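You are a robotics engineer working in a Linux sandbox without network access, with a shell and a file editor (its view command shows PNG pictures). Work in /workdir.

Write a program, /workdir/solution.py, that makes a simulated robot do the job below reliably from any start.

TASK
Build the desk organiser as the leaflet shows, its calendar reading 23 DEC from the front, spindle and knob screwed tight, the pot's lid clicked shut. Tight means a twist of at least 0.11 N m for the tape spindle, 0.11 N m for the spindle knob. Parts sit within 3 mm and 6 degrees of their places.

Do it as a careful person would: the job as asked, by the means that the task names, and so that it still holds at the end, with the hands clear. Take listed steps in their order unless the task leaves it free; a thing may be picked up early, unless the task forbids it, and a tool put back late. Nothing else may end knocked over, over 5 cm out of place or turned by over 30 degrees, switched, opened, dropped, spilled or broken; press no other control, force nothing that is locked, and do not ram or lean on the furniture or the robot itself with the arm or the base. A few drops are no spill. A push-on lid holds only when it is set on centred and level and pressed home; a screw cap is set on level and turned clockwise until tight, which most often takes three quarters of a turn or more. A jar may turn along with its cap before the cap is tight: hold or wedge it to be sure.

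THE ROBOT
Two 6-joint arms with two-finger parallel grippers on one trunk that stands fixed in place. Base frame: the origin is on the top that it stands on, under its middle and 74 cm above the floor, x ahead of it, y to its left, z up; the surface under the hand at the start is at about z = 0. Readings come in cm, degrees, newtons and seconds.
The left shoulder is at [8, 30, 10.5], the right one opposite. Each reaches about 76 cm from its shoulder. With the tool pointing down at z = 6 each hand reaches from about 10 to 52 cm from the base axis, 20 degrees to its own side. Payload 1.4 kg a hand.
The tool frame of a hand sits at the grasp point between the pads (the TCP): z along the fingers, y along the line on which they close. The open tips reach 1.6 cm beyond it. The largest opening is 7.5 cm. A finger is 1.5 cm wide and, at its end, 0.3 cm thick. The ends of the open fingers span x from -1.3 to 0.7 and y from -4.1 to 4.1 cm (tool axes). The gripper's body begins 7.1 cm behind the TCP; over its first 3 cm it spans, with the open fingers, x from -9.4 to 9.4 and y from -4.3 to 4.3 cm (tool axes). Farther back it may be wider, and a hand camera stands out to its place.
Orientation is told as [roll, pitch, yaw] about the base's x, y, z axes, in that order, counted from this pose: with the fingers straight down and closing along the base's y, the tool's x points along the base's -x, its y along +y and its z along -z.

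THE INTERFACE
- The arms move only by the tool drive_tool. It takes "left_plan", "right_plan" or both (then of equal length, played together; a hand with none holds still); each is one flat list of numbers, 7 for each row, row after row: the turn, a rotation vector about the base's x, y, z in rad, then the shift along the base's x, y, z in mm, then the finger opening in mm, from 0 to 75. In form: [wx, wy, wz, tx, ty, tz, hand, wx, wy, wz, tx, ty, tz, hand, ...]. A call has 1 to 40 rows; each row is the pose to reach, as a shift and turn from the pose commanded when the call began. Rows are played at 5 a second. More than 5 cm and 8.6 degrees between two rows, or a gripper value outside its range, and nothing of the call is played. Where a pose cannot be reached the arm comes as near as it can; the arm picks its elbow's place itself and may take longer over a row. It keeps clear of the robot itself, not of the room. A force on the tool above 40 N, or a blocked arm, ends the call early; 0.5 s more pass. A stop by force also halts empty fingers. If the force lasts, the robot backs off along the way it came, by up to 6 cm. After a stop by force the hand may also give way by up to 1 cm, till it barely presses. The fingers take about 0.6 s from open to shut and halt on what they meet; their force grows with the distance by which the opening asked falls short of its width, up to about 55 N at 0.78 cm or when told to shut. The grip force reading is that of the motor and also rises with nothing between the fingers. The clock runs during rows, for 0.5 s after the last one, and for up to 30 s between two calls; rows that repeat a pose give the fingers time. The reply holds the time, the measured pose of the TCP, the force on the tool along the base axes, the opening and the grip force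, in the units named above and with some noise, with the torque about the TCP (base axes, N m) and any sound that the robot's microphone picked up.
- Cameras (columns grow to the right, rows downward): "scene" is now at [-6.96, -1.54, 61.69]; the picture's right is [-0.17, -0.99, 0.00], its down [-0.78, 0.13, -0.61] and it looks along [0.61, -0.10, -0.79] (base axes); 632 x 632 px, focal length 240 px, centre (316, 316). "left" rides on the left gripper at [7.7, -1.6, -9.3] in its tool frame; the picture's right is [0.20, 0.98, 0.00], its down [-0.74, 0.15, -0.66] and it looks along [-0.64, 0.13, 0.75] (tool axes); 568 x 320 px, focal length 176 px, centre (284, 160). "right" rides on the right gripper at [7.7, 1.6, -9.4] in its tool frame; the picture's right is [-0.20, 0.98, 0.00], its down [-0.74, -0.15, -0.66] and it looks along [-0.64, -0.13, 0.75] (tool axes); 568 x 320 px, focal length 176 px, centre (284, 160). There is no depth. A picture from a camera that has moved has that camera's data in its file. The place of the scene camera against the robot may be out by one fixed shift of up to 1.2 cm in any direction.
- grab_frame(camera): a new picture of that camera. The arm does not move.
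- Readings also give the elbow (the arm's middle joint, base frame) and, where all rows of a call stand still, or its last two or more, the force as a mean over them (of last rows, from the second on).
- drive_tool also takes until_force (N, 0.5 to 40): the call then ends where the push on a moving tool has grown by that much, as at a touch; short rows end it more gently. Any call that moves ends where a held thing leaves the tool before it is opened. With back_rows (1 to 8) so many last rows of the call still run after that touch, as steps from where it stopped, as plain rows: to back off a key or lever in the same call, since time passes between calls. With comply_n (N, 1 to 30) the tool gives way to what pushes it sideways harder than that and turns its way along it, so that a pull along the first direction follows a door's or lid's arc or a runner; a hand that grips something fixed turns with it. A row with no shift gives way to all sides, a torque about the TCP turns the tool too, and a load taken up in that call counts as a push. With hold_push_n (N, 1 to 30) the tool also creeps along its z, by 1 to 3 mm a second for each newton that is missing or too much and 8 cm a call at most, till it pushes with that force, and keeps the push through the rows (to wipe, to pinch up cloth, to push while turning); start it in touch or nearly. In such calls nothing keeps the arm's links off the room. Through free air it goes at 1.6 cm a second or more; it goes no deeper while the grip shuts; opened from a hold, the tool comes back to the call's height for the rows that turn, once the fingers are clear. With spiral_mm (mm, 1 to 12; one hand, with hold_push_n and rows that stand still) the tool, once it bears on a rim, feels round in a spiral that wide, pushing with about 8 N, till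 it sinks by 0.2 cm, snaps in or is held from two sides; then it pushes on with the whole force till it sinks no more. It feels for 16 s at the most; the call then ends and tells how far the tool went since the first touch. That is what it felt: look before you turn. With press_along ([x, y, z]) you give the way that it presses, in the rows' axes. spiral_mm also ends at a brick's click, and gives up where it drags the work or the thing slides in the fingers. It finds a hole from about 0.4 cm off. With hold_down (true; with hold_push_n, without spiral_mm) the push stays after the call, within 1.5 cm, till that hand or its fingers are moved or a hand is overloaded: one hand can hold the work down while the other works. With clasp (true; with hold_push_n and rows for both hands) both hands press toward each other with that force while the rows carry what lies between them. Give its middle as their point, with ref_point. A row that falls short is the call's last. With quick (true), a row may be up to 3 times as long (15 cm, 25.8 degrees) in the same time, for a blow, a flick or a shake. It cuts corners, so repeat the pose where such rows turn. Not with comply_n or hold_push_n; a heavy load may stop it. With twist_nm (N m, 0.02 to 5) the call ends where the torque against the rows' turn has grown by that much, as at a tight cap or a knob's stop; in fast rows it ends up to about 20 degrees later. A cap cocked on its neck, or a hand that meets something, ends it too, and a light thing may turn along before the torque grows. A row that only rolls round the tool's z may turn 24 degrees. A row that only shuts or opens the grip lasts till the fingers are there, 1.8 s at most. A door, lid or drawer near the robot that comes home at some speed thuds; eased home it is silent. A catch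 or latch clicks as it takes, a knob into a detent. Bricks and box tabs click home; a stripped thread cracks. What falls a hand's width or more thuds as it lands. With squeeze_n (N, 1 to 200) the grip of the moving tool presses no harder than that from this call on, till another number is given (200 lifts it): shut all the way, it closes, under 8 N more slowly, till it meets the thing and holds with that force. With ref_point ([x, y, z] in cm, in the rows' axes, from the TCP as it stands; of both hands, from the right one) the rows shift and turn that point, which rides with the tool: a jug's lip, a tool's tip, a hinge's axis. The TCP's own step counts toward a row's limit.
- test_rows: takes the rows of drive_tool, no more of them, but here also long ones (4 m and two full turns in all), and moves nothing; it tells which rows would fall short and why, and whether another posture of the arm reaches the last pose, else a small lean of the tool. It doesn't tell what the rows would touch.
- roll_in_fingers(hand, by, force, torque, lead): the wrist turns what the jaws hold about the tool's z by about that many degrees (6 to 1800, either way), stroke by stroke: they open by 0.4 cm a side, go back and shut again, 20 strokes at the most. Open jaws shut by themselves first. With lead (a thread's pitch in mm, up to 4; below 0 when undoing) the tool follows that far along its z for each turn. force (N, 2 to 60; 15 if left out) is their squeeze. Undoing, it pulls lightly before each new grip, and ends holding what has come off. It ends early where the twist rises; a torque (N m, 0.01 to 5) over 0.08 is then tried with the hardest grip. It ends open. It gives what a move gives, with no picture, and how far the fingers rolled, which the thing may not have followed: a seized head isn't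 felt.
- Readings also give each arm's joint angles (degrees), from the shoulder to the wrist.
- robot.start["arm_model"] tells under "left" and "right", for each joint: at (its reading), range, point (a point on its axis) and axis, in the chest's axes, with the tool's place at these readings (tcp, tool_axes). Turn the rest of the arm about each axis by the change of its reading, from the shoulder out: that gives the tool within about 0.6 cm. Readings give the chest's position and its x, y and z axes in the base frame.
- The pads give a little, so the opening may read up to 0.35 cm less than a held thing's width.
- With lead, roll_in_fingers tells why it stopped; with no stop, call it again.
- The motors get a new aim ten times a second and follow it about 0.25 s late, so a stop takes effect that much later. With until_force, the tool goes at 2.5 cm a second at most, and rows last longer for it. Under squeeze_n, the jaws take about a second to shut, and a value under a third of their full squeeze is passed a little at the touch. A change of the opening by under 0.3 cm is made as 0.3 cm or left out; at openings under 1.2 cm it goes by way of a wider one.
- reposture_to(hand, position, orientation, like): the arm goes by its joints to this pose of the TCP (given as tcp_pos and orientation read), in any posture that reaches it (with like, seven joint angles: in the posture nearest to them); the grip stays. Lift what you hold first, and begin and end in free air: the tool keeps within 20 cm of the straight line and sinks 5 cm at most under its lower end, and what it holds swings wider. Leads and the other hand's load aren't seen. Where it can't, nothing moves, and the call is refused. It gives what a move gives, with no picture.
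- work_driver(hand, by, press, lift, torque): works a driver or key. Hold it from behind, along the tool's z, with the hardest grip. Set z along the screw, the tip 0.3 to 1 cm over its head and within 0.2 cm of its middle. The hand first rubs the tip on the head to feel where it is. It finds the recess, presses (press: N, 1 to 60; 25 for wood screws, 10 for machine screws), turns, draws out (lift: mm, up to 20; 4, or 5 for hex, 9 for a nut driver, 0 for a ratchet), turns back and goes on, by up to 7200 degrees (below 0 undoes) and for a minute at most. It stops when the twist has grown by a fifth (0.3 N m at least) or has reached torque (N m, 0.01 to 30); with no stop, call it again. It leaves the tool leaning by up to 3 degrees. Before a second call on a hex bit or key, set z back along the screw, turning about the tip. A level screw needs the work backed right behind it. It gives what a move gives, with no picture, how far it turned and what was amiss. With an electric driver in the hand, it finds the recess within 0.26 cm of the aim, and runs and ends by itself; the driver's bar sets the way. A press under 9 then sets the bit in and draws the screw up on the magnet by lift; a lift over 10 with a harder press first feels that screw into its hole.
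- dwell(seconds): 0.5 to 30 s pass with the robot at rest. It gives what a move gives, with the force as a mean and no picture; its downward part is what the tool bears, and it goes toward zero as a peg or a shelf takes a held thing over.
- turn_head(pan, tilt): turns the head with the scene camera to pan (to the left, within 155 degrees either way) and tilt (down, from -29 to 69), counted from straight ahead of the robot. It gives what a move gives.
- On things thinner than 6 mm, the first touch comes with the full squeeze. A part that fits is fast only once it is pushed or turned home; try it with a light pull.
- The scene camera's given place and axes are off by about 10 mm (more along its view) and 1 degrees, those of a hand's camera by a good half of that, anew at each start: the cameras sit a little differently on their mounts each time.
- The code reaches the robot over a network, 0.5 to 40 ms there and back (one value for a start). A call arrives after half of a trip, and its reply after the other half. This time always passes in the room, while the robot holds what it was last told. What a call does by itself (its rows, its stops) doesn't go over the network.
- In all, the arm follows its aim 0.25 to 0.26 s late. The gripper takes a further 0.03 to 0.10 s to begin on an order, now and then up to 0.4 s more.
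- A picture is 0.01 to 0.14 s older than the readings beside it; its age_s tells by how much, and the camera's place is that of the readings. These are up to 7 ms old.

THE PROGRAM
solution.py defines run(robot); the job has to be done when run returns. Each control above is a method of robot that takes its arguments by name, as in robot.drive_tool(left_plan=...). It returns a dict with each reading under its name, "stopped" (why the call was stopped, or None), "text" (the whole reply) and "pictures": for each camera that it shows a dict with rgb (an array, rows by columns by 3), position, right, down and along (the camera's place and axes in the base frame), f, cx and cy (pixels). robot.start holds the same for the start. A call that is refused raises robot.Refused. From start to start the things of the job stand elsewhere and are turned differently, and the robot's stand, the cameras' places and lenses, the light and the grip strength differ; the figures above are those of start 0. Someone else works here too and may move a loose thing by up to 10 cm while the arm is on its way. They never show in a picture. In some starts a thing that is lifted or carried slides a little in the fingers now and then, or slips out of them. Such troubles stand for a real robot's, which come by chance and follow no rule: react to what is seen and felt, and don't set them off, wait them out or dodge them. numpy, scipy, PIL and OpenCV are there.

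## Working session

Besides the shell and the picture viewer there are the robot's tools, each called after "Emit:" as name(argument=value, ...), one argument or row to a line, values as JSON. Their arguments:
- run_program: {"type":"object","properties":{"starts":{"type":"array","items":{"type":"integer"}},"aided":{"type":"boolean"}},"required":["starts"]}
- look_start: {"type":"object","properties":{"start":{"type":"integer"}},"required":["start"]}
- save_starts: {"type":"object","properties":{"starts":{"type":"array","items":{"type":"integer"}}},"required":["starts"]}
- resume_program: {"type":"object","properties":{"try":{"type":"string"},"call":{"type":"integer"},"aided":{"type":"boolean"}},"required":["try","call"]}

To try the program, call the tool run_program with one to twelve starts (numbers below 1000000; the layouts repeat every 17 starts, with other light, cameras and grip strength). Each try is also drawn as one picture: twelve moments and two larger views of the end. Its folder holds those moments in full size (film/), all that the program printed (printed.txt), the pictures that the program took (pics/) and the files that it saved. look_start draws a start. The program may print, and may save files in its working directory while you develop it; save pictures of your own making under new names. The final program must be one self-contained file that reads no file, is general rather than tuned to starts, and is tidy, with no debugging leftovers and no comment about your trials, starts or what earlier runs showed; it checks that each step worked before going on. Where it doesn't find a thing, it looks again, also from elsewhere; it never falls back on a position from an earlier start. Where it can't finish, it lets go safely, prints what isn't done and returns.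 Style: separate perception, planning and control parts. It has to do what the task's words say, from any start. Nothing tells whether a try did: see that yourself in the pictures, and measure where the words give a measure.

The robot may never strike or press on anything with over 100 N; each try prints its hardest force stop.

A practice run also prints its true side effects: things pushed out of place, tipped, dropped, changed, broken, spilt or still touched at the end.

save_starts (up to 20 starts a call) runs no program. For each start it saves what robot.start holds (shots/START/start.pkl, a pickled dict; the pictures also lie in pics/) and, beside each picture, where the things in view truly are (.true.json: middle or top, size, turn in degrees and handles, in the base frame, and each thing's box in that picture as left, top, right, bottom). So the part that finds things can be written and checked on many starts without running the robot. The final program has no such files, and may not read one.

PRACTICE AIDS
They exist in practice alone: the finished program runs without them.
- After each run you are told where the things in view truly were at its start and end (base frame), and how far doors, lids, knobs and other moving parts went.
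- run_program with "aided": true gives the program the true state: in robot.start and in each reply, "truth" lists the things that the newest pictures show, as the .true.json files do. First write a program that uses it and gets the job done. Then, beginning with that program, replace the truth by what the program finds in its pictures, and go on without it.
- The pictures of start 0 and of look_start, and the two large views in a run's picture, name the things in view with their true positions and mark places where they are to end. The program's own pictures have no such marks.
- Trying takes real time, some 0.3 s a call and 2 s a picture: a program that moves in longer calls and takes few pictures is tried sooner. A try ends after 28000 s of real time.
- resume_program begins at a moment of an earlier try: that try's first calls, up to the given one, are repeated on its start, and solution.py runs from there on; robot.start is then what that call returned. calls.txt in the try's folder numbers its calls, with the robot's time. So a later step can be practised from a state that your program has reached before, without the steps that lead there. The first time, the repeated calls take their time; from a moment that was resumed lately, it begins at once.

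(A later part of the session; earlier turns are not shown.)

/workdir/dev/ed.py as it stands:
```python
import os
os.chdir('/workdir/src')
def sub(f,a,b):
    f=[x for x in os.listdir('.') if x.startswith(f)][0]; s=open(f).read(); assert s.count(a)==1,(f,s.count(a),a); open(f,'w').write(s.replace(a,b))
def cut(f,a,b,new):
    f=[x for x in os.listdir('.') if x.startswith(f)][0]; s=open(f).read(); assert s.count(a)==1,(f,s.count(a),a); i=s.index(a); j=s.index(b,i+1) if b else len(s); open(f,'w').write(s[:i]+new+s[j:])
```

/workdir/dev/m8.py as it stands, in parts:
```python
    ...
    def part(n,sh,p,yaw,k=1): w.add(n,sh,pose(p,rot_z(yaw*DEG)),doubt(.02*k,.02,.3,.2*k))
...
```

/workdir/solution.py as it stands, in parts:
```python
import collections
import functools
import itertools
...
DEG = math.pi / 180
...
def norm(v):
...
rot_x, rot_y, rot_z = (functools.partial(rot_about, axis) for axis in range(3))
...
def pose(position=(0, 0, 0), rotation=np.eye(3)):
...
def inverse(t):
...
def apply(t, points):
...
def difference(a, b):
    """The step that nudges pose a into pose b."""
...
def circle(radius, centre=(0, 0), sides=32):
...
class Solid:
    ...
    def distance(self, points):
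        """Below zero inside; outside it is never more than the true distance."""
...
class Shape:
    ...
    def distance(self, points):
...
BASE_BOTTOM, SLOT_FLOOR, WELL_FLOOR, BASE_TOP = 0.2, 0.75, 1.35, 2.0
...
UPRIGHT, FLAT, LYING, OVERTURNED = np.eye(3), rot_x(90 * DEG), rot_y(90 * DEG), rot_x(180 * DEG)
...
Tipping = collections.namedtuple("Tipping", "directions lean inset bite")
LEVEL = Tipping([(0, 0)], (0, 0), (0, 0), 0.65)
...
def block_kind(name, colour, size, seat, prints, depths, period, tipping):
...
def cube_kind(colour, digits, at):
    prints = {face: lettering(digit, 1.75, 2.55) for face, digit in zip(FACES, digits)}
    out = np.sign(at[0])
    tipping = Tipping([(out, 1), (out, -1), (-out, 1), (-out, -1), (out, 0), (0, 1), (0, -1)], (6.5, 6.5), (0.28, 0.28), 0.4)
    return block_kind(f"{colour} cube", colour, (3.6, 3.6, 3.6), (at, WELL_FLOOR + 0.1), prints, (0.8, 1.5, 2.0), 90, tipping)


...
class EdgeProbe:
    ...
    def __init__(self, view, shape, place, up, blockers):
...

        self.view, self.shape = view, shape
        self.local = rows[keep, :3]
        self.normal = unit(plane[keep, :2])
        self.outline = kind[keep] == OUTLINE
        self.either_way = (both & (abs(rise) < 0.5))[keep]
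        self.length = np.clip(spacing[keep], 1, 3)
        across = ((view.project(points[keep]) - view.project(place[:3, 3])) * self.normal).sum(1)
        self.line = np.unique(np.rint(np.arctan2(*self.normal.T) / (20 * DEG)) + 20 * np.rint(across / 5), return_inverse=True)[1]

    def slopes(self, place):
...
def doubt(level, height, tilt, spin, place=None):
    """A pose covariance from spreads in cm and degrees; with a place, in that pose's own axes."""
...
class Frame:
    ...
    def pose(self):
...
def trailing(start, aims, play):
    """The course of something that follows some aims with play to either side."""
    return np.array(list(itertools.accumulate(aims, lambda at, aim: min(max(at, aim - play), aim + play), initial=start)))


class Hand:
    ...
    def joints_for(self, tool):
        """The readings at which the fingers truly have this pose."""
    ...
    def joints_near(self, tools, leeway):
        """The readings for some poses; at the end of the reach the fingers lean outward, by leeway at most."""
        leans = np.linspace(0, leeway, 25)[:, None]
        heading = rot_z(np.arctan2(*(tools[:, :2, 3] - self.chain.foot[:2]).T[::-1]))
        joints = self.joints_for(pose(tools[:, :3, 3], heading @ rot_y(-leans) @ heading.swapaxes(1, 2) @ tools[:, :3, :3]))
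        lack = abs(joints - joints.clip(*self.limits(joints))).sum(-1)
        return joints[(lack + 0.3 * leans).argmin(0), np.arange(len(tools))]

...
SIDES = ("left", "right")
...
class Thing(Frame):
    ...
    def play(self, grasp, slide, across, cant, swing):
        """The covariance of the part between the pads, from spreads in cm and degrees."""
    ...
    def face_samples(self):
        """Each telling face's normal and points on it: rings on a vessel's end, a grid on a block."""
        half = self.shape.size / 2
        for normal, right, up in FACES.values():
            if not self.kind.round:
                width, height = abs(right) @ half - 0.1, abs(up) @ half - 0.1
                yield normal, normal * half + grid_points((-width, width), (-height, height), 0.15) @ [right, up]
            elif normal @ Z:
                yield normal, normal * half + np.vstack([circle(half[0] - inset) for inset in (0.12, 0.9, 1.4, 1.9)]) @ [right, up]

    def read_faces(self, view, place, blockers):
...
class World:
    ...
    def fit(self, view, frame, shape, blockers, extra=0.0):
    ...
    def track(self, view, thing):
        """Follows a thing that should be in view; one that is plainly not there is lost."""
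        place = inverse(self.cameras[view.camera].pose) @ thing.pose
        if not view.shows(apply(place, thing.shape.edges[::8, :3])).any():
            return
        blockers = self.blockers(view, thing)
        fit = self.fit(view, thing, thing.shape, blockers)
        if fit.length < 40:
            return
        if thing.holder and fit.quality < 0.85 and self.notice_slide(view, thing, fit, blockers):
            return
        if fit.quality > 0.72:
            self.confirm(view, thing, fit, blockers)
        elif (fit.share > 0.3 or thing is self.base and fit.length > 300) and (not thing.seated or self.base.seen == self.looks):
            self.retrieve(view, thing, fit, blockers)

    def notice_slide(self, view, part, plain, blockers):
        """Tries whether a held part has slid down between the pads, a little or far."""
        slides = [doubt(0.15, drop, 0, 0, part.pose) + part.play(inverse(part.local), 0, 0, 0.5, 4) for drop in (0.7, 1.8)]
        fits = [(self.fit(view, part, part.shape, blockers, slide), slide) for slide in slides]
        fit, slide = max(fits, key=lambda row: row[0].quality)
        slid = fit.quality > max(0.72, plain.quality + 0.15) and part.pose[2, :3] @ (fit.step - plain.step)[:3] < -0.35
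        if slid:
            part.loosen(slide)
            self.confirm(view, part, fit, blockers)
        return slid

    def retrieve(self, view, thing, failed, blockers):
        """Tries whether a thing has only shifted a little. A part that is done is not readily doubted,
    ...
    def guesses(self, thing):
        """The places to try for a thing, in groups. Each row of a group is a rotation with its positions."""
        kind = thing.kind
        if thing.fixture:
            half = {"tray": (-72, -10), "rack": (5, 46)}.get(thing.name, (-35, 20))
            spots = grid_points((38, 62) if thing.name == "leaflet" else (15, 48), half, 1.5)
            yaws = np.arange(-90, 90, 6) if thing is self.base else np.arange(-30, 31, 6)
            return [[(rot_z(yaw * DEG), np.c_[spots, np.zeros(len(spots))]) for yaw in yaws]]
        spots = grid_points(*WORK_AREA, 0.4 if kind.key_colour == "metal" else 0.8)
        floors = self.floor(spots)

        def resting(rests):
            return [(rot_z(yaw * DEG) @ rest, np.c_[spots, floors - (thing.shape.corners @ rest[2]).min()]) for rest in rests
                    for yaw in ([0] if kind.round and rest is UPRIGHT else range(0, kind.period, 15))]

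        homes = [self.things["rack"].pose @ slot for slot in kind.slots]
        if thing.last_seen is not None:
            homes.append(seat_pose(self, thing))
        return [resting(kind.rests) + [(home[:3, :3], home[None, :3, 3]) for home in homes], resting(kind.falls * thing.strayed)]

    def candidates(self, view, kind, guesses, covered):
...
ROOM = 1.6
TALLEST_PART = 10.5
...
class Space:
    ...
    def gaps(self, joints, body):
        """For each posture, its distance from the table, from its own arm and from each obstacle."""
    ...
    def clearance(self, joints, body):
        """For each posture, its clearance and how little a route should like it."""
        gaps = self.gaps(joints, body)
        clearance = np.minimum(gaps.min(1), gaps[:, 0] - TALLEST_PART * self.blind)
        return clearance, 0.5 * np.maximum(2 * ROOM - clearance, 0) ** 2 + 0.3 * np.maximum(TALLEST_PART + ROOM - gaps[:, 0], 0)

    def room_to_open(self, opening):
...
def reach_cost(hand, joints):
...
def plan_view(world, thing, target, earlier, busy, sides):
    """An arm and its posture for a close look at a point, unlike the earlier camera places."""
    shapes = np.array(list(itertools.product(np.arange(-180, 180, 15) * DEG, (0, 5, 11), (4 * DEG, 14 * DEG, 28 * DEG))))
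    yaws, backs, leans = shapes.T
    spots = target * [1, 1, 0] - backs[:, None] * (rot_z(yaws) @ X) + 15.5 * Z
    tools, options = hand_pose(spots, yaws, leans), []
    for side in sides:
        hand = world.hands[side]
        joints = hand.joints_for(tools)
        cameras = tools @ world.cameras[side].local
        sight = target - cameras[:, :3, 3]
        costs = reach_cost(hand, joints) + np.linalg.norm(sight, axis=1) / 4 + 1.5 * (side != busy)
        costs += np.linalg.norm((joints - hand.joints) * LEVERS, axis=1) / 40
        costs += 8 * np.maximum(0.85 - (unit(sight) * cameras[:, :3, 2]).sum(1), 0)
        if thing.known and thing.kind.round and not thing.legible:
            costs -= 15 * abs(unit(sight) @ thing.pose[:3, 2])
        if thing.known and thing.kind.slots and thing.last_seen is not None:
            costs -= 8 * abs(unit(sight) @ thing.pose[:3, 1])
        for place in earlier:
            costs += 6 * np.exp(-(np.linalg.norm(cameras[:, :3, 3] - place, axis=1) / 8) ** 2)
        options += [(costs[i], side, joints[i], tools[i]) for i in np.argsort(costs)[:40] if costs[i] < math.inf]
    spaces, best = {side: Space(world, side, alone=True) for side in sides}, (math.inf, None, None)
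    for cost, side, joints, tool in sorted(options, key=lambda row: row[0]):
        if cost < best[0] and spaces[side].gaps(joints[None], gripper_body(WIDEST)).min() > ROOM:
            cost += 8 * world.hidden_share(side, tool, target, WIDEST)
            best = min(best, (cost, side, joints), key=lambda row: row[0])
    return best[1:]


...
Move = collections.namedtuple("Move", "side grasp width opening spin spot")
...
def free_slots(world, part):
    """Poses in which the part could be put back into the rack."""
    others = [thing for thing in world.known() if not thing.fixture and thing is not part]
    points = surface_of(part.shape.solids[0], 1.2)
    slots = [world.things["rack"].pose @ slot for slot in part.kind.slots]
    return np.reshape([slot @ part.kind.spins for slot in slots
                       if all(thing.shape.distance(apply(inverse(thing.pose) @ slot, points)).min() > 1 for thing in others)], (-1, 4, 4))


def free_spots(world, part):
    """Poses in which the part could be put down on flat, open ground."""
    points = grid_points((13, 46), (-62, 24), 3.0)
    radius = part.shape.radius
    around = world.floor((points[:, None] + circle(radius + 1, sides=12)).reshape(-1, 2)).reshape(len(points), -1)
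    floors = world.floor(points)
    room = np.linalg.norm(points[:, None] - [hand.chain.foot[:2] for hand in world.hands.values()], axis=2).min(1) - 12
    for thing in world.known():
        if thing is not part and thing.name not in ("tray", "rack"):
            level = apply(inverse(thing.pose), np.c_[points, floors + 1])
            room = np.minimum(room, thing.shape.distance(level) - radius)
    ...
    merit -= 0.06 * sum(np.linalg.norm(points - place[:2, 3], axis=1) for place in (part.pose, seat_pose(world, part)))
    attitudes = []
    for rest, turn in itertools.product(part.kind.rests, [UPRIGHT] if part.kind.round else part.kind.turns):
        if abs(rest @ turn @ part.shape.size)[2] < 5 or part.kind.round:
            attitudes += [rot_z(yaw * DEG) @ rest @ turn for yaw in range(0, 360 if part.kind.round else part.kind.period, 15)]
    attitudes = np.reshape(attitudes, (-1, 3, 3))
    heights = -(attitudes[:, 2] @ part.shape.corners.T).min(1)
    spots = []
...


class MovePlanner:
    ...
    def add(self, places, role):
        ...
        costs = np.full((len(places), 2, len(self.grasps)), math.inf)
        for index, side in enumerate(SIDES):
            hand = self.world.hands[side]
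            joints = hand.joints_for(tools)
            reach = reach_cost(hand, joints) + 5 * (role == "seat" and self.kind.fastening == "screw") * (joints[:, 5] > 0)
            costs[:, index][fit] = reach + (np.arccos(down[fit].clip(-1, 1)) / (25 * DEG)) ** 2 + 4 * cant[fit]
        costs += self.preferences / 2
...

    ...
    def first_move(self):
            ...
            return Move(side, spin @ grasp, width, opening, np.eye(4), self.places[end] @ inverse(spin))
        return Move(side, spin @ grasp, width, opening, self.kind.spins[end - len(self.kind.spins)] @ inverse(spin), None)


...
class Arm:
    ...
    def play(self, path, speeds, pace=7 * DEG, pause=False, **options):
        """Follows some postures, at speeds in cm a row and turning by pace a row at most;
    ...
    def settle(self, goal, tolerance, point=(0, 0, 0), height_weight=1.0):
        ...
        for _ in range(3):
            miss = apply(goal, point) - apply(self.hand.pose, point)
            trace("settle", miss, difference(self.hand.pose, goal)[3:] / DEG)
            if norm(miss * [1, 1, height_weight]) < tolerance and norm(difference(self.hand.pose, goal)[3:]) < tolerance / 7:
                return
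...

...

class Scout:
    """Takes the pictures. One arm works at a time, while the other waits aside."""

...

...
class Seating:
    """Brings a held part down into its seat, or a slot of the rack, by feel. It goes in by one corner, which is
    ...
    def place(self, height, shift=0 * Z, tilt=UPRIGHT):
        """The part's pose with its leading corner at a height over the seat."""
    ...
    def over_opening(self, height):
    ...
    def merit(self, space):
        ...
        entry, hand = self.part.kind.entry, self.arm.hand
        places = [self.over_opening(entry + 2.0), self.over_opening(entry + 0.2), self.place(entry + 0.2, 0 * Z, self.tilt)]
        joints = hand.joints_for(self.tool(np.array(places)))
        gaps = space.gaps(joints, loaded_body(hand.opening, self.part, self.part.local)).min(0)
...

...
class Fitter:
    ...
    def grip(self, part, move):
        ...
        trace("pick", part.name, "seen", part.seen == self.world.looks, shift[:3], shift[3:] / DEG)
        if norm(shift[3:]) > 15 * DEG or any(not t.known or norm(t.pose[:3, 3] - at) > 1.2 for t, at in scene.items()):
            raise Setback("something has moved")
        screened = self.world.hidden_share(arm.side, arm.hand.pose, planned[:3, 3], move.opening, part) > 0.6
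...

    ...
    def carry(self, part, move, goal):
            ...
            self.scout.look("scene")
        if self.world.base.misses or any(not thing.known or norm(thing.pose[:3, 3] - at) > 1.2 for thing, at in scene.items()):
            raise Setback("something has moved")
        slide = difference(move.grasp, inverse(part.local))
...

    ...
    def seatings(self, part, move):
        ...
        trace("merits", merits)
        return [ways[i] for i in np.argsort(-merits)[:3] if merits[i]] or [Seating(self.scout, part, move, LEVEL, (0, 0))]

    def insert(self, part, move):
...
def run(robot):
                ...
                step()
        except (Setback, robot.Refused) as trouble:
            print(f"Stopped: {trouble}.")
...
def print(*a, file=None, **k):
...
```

```bash
cd /workdir/dev && cat > /tmp/tidy.py <<'EOF'
from ed import *
sub('00', 'import collections\n', '''"""Builds the desk organiser of the leaflet, with its calendar at 23 DEC.

Perception finds each thing by its colour, fits its edges in the pictures, and keeps the things, the
cameras and the arms' errors in one Kalman filter. Planning chooses viewpoints, grasps, regrasps and
routes. Control carries them out and checks each step by sight, feel or sound before it goes on.
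"""

import collections
''')
sub('25', '''    tipping = Tipping([(out, 1), (out, -1), (-out, 1), (-out, -1), (out, 0), (0, 1), (0, -1)], (6.5, 6.5), (0.28, 0.28), 0.4)
    return block_kind(f"{colour} cube", colour, (3.6, 3.6, 3.6), (at, WELL_FLOOR + 0.1), prints, (0.8, 1.5, 2.0), 90, tipping)
''', '''    directions = [(out, 1), (out, -1), (-out, 1), (-out, -1), (out, 0), (0, 1), (0, -1)]
    seat, tipping = (at, WELL_FLOOR + 0.1), Tipping(directions, (6.5, 6.5), (0.28, 0.28), 0.4)
    return block_kind(f"{colour} cube", colour, (3.6, 3.6, 3.6), seat, prints, (0.8, 1.5, 2.0), 90, tipping)
''')
sub('30', '''        self.line = np.unique(np.rint(np.arctan2(*self.normal.T) / (20 * DEG)) + 20 * np.rint(across / 5), return_inverse=True)[1]
''', '''        heading = np.rint(np.arctan2(*self.normal.T) / (20 * DEG))
        self.line = np.unique(heading + 20 * np.rint(across / 5), return_inverse=True)[1]
''')
sub('35', '''    return np.array(list(itertools.accumulate(aims, lambda at, aim: min(max(at, aim - play), aim + play), initial=start)))
''', '''    course = itertools.accumulate(aims, lambda at, aim: min(max(at, aim - play), aim + play), initial=start)
    return np.array(list(course))
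''')
sub('35', '''        joints = self.joints_for(pose(tools[:, :3, 3], heading @ rot_y(-leans) @ heading.swapaxes(1, 2) @ tools[:, :3, :3]))
''', '''        outward = heading @ rot_y(-leans) @ heading.swapaxes(1, 2)
        joints = self.joints_for(pose(tools[:, :3, 3], outward @ tools[:, :3, :3]))
''')
sub('40', '''                yield normal, normal * half + np.vstack([circle(half[0] - inset) for inset in (0.12, 0.9, 1.4, 1.9)]) @ [right, up]
''', '''                rings = np.vstack([circle(half[0] - inset) for inset in (0.12, 0.9, 1.4, 1.9)])
                yield normal, normal * half + rings @ [right, up]
''')
sub('40', '''        elif (fit.share > 0.3 or thing is self.base and fit.length > 300) and (not thing.seated or self.base.seen == self.looks):
            self.retrieve(view, thing, fit, blockers)
''', '''        elif fit.share > 0.3 or thing is self.base and fit.length > 300:
            if not thing.seated or self.base.seen == self.looks:
                self.retrieve(view, thing, fit, blockers)
''')
sub('40', '''        slides = [doubt(0.15, drop, 0, 0, part.pose) + part.play(inverse(part.local), 0, 0, 0.5, 4) for drop in (0.7, 1.8)]
''', '''        swing = part.play(inverse(part.local), 0, 0, 0.5, 4)
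        slides = [doubt(0.15, drop, 0, 0, part.pose) + swing for drop in (0.7, 1.8)]
''')
sub('40', '''            return [(rot_z(yaw * DEG) @ rest, np.c_[spots, floors - (thing.shape.corners @ rest[2]).min()]) for rest in rests
                    for yaw in ([0] if kind.round and rest is UPRIGHT else range(0, kind.period, 15))]
''', '''            return [(rot_z(yaw * DEG) @ rest, np.c_[spots, floors - (thing.shape.corners @ rest[2]).min()])
                    for rest in rests for yaw in ([0] if kind.round and rest is UPRIGHT else range(0, kind.period, 15))]
''')
sub('40', '''        return [resting(kind.rests) + [(home[:3, :3], home[None, :3, 3]) for home in homes], resting(kind.falls * thing.strayed)]
''', '''        at_home = [(home[:3, :3], home[None, :3, 3]) for home in homes]
        return [resting(kind.rests) + at_home, resting(kind.falls * thing.strayed)]
''')
sub('50', '''        return clearance, 0.5 * np.maximum(2 * ROOM - clearance, 0) ** 2 + 0.3 * np.maximum(TALLEST_PART + ROOM - gaps[:, 0], 0)
''', '''        lowness = np.maximum(TALLEST_PART + ROOM - gaps[:, 0], 0)
        return clearance, 0.5 * np.maximum(2 * ROOM - clearance, 0) ** 2 + 0.3 * lowness
''')
sub('50', '''    shapes = np.array(list(itertools.product(np.arange(-180, 180, 15) * DEG, (0, 5, 11), (4 * DEG, 14 * DEG, 28 * DEG))))
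    yaws, backs, leans = shapes.T
''', '''    stances = itertools.product(np.arange(-180, 180, 15) * DEG, (0, 5, 11), (4 * DEG, 14 * DEG, 28 * DEG))
    yaws, backs, leans = np.array(list(stances)).T
''')
sub('55', '''    return np.reshape([slot @ part.kind.spins for slot in slots
                       if all(thing.shape.distance(apply(inverse(thing.pose) @ slot, points)).min() > 1 for thing in others)], (-1, 4, 4))
''', '''    free = [slot for slot in slots
            if all(thing.shape.distance(apply(inverse(thing.pose) @ slot, points)).min() > 1 for thing in others)]
    return np.reshape([slot @ part.kind.spins for slot in free], (-1, 4, 4))
''')
sub('55', '''    attitudes = []
''', '''    attitudes, period = [], 360 if part.kind.round else part.kind.period
''')
sub('55', '''for yaw in range(0, 360 if part.kind.round else part.kind.period, 15)]''', '''for yaw in range(0, period, 15)]''')
sub('55', '''        for index, side in enumerate(SIDES):
            hand = self.world.hands[side]
            joints = hand.joints_for(tools)
            reach = reach_cost(hand, joints) + 5 * (role == "seat" and self.kind.fastening == "screw") * (joints[:, 5] > 0)
''', '''        screwed = role == "seat" and self.kind.fastening == "screw"
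        for index, side in enumerate(SIDES):
            hand = self.world.hands[side]
            joints = hand.joints_for(tools)
            reach = reach_cost(hand, joints) + 5 * screwed * (joints[:, 5] > 0)
''')
sub('55', '''        return Move(side, spin @ grasp, width, opening, self.kind.spins[end - len(self.kind.spins)] @ inverse(spin), None)
''', '''        seated_spin = self.kind.spins[end - len(self.kind.spins)]
        return Move(side, spin @ grasp, width, opening, seated_spin @ inverse(spin), None)
''')
sub('60', '''            miss = apply(goal, point) - apply(self.hand.pose, point)
''', '''            miss, turn = apply(goal, point) - apply(self.hand.pose, point), difference(self.hand.pose, goal)[3:]
''')
sub('60', '''norm(difference(self.hand.pose, goal)[3:]) < tolerance / 7:''', '''norm(turn) < tolerance / 7:''')
sub('70', '''        places = [self.over_opening(entry + 2.0), self.over_opening(entry + 0.2), self.place(entry + 0.2, 0 * Z, self.tilt)]
''', '''        places = [self.over_opening(entry + gap) for gap in (2.0, 0.2)] + [self.place(entry + 0.2, 0 * Z, self.tilt)]
''')
sub('70', '''        if self.world.base.misses or any(not thing.known or norm(thing.pose[:3, 3] - at) > 1.2 for thing, at in scene.items()):
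''', '''        if self.world.base.misses or has_changed(scene):
''')
sub('70', '''        if norm(shift[3:]) > 15 * DEG or any(not t.known or norm(t.pose[:3, 3] - at) > 1.2 for t, at in scene.items()):
''', '''        if norm(shift[3:]) > 15 * DEG or has_changed(scene):
''')
sub('70', '''class Scout:
''', '''def has_changed(scene):
    """Whether any of some things has left the place that was noted for it."""
    return any(not thing.known or norm(thing.pose[:3, 3] - at) > 1.2 for thing, at in scene.items())


class Scout:
''')
sub('70', '''        return [ways[i] for i in np.argsort(-merits)[:3] if merits[i]] or [Seating(self.scout, part, move, LEVEL, (0, 0))]
''', '''        roomy = [ways[i] for i in np.argsort(-merits)[:3] if merits[i]]
        return roomy or [Seating(self.scout, part, move, LEVEL, (0, 0))]
''')
sub('70', '''        except (Setback, robot.Refused) as trouble:''', '''        except (Setback, robot.Refused, np.linalg.LinAlgError) as trouble:''')
EOF
cp /tmp/tidy.py ./_tidy.py && OMP_NUM_THREADS=1 python3 _tidy.py && rm _tidy.py && cd /workdir && python3 fin.py && awk 'length > 120 {print NR": "$0}' solution.py; python3 -m py_compile solution.py && OMP_NUM_THREADS=1 python3 -c "import solution; print('ok')"; diff -r src src_c10 | head -150; (python3 -m pyflakes solution.py || true)
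```

```text
2452 lines; longer than 120: 0 longest 120
ok
diff -r src/00_head.py src_c10/00_head.py
1,7d0
< """Builds the desk organiser of the leaflet, with its calendar at 23 DEC.
< 
< Perception finds each thing by its colour, fits its edges in the pictures, and keeps the things, the
< cameras and the arms' errors in one Kalman filter. Planning chooses viewpoints, grasps, regrasps and
< routes. Control carries them out and checks each step by sight, feel or sound before it goes on.
< """
< 
diff -r src/25_kit.py src_c10/25_kit.py
133,135c133,134
<     directions = [(out, 1), (out, -1), (-out, 1), (-out, -1), (out, 0), (0, 1), (0, -1)]
<     seat, tipping = (at, WELL_FLOOR + 0.1), Tipping(directions, (6.5, 6.5), (0.28, 0.28), 0.4)
<     return block_kind(f"{colour} cube", colour, (3.6, 3.6, 3.6), seat, prints, (0.8, 1.5, 2.0), 90, tipping)
---
>     tipping = Tipping([(out, 1), (out, -1), (-out, 1), (-out, -1), (out, 0), (0, 1), (0, -1)], (6.5, 6.5), (0.28, 0.28), 0.4)
>     return block_kind(f"{colour} cube", colour, (3.6, 3.6, 3.6), (at, WELL_FLOOR + 0.1), prints, (0.8, 1.5, 2.0), 90, tipping)
diff -r src/30_vision.py src_c10/30_vision.py
147,148c147
<         heading = np.rint(np.arctan2(*self.normal.T) / (20 * DEG))
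<         self.line = np.unique(heading + 20 * np.rint(across / 5), return_inverse=True)[1]
---
>         self.line = np.unique(np.rint(np.arctan2(*self.normal.T) / (20 * DEG)) + 20 * np.rint(across / 5), return_inverse=True)[1]
diff -r src/35_belief.py src_c10/35_belief.py
102,103c102
<     course = itertools.accumulate(aims, lambda at, aim: min(max(at, aim - play), aim + play), initial=start)
<     return np.array(list(course))
---
>     return np.array(list(itertools.accumulate(aims, lambda at, aim: min(max(at, aim - play), aim + play), initial=start)))
183,184c182
<         outward = heading @ rot_y(-leans) @ heading.swapaxes(1, 2)
<         joints = self.joints_for(pose(tools[:, :3, 3], outward @ tools[:, :3, :3]))
---
>         joints = self.joints_for(pose(tools[:, :3, 3], heading @ rot_y(-leans) @ heading.swapaxes(1, 2) @ tools[:, :3, :3]))
diff -r src/40_world.py src_c10/40_world.py
134,135c134
<                 rings = np.vstack([circle(half[0] - inset) for inset in (0.12, 0.9, 1.4, 1.9)])
<                 yield normal, normal * half + rings @ [right, up]
---
>                 yield normal, normal * half + np.vstack([circle(half[0] - inset) for inset in (0.12, 0.9, 1.4, 1.9)]) @ [right, up]
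344,346c343,344
<         elif fit.share > 0.3 or thing is self.base and fit.length > 300:
<             if not thing.seated or self.base.seen == self.looks:
<                 self.retrieve(view, thing, fit, blockers)
---
>         elif (fit.share > 0.3 or thing is self.base and fit.length > 300) and (not thing.seated or self.base.seen == self.looks):
>             self.retrieve(view, thing, fit, blockers)
350,351c348
<         swing = part.play(inverse(part.local), 0, 0, 0.5, 4)
<         slides = [doubt(0.15, drop, 0, 0, part.pose) + swing for drop in (0.7, 1.8)]
---
>         slides = [doubt(0.15, drop, 0, 0, part.pose) + part.play(inverse(part.local), 0, 0, 0.5, 4) for drop in (0.7, 1.8)]
426,427c423,424
<             return [(rot_z(yaw * DEG) @ rest, np.c_[spots, floors - (thing.shape.corners @ rest[2]).min()])
<                     for rest in rests for yaw in ([0] if kind.round and rest is UPRIGHT else range(0, kind.period, 15))]
---
>             return [(rot_z(yaw * DEG) @ rest, np.c_[spots, floors - (thing.shape.corners @ rest[2]).min()]) for rest in rests
>                     for yaw in ([0] if kind.round and rest is UPRIGHT else range(0, kind.period, 15))]
432,433c429
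<         at_home = [(home[:3, :3], home[None, :3, 3]) for home in homes]
<         return [resting(kind.rests) + at_home, resting(kind.falls * thing.strayed)]
---
>         return [resting(kind.rests) + [(home[:3, :3], home[None, :3, 3]) for home in homes], resting(kind.falls * thing.strayed)]
diff -r src/50_routes.py src_c10/50_routes.py
84,85c84
<         lowness = np.maximum(TALLEST_PART + ROOM - gaps[:, 0], 0)
<         return clearance, 0.5 * np.maximum(2 * ROOM - clearance, 0) ** 2 + 0.3 * lowness
---
>         return clearance, 0.5 * np.maximum(2 * ROOM - clearance, 0) ** 2 + 0.3 * np.maximum(TALLEST_PART + ROOM - gaps[:, 0], 0)
159,160c158,159
<     stances = itertools.product(np.arange(-180, 180, 15) * DEG, (0, 5, 11), (4 * DEG, 14 * DEG, 28 * DEG))
<     yaws, backs, leans = np.array(list(stances)).T
---
>     shapes = np.array(list(itertools.product(np.arange(-180, 180, 15) * DEG, (0, 5, 11), (4 * DEG, 14 * DEG, 28 * DEG))))
>     yaws, backs, leans = shapes.T
diff -r src/55_moves.py src_c10/55_moves.py
56,58c56,57
<     free = [slot for slot in slots
<             if all(thing.shape.distance(apply(inverse(thing.pose) @ slot, points)).min() > 1 for thing in others)]
<     return np.reshape([slot @ part.kind.spins for slot in free], (-1, 4, 4))
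---
>     return np.reshape([slot @ part.kind.spins for slot in slots
>                        if all(thing.shape.distance(apply(inverse(thing.pose) @ slot, points)).min() > 1 for thing in others)], (-1, 4, 4))
74c73
<     attitudes, period = [], 360 if part.kind.round else part.kind.period
---
>     attitudes = []
77c76
<             attitudes += [rot_z(yaw * DEG) @ rest @ turn for yaw in range(0, period, 15)]
---
>             attitudes += [rot_z(yaw * DEG) @ rest @ turn for yaw in range(0, 360 if part.kind.round else part.kind.period, 15)]
119d117
<         screwed = role == "seat" and self.kind.fastening == "screw"
123c121
<             reach = reach_cost(hand, joints) + 5 * screwed * (joints[:, 5] > 0)
---
>             reach = reach_cost(hand, joints) + 5 * (role == "seat" and self.kind.fastening == "screw") * (joints[:, 5] > 0)
200,201c198
<         seated_spin = self.kind.spins[end - len(self.kind.spins)]
<         return Move(side, spin @ grasp, width, opening, seated_spin @ inverse(spin), None)
---
>         return Move(side, spin @ grasp, width, opening, self.kind.spins[end - len(self.kind.spins)] @ inverse(spin), None)
diff -r src/60_arm.py src_c10/60_arm.py
104c104
<             miss, turn = apply(goal, point) - apply(self.hand.pose, point), difference(self.hand.pose, goal)[3:]
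---
>             miss = apply(goal, point) - apply(self.hand.pose, point)
106c106
<             if norm(miss * [1, 1, height_weight]) < tolerance and norm(turn) < tolerance / 7:
---
>             if norm(miss * [1, 1, height_weight]) < tolerance and norm(difference(self.hand.pose, goal)[3:]) < tolerance / 7:
diff -r src/70_job.py src_c10/70_job.py
9,13d8
< def has_changed(scene):
<     """Whether any of some things has left the place that was noted for it."""
<     return any(not thing.known or norm(thing.pose[:3, 3] - at) > 1.2 for thing, at in scene.items())
< 
< 
129c124
<         places = [self.over_opening(entry + gap) for gap in (2.0, 0.2)] + [self.place(entry + 0.2, 0 * Z, self.tilt)]
---
>         places = [self.over_opening(entry + 2.0), self.over_opening(entry + 0.2), self.place(entry + 0.2, 0 * Z, self.tilt)]
196c191
<         if norm(shift[3:]) > 15 * DEG or has_changed(scene):
---
>         if norm(shift[3:]) > 15 * DEG or any(not t.known or norm(t.pose[:3, 3] - at) > 1.2 for t, at in scene.items()):
229c224
<         if self.world.base.misses or has_changed(scene):
---
>         if self.world.base.misses or any(not thing.known or norm(thing.pose[:3, 3] - at) > 1.2 for thing, at in scene.items()):
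274,275c269
<         roomy = [ways[i] for i in np.argsort(-merits)[:3] if merits[i]]
<         return roomy or [Seating(self.scout, part, move, LEVEL, (0, 0))]
---
>         return [ways[i] for i in np.argsort(-merits)[:3] if merits[i]] or [Seating(self.scout, part, move, LEVEL, (0, 0))]
447c441
<         except (Setback, robot.Refused, np.linalg.LinAlgError) as trouble:
---
>         except (Setback, robot.Refused) as trouble:
python3.13: No module named pyflakes
```

```bash
cd /workdir && cp -r src src_c11 && cp solution.py /workdir/src_c11/solution_final.py && md5sum solution.py && grep -c trace solution.py; grep -n trace solution.py
```

```text
2f961cdfb4f3c5fbaa12923d0ec41557  solution.py
1
346:QUARTER_TURNS = sorted(Rotation.create_group("O").as_matrix().round(), key=lambda turn: -np.trace(turn))
```

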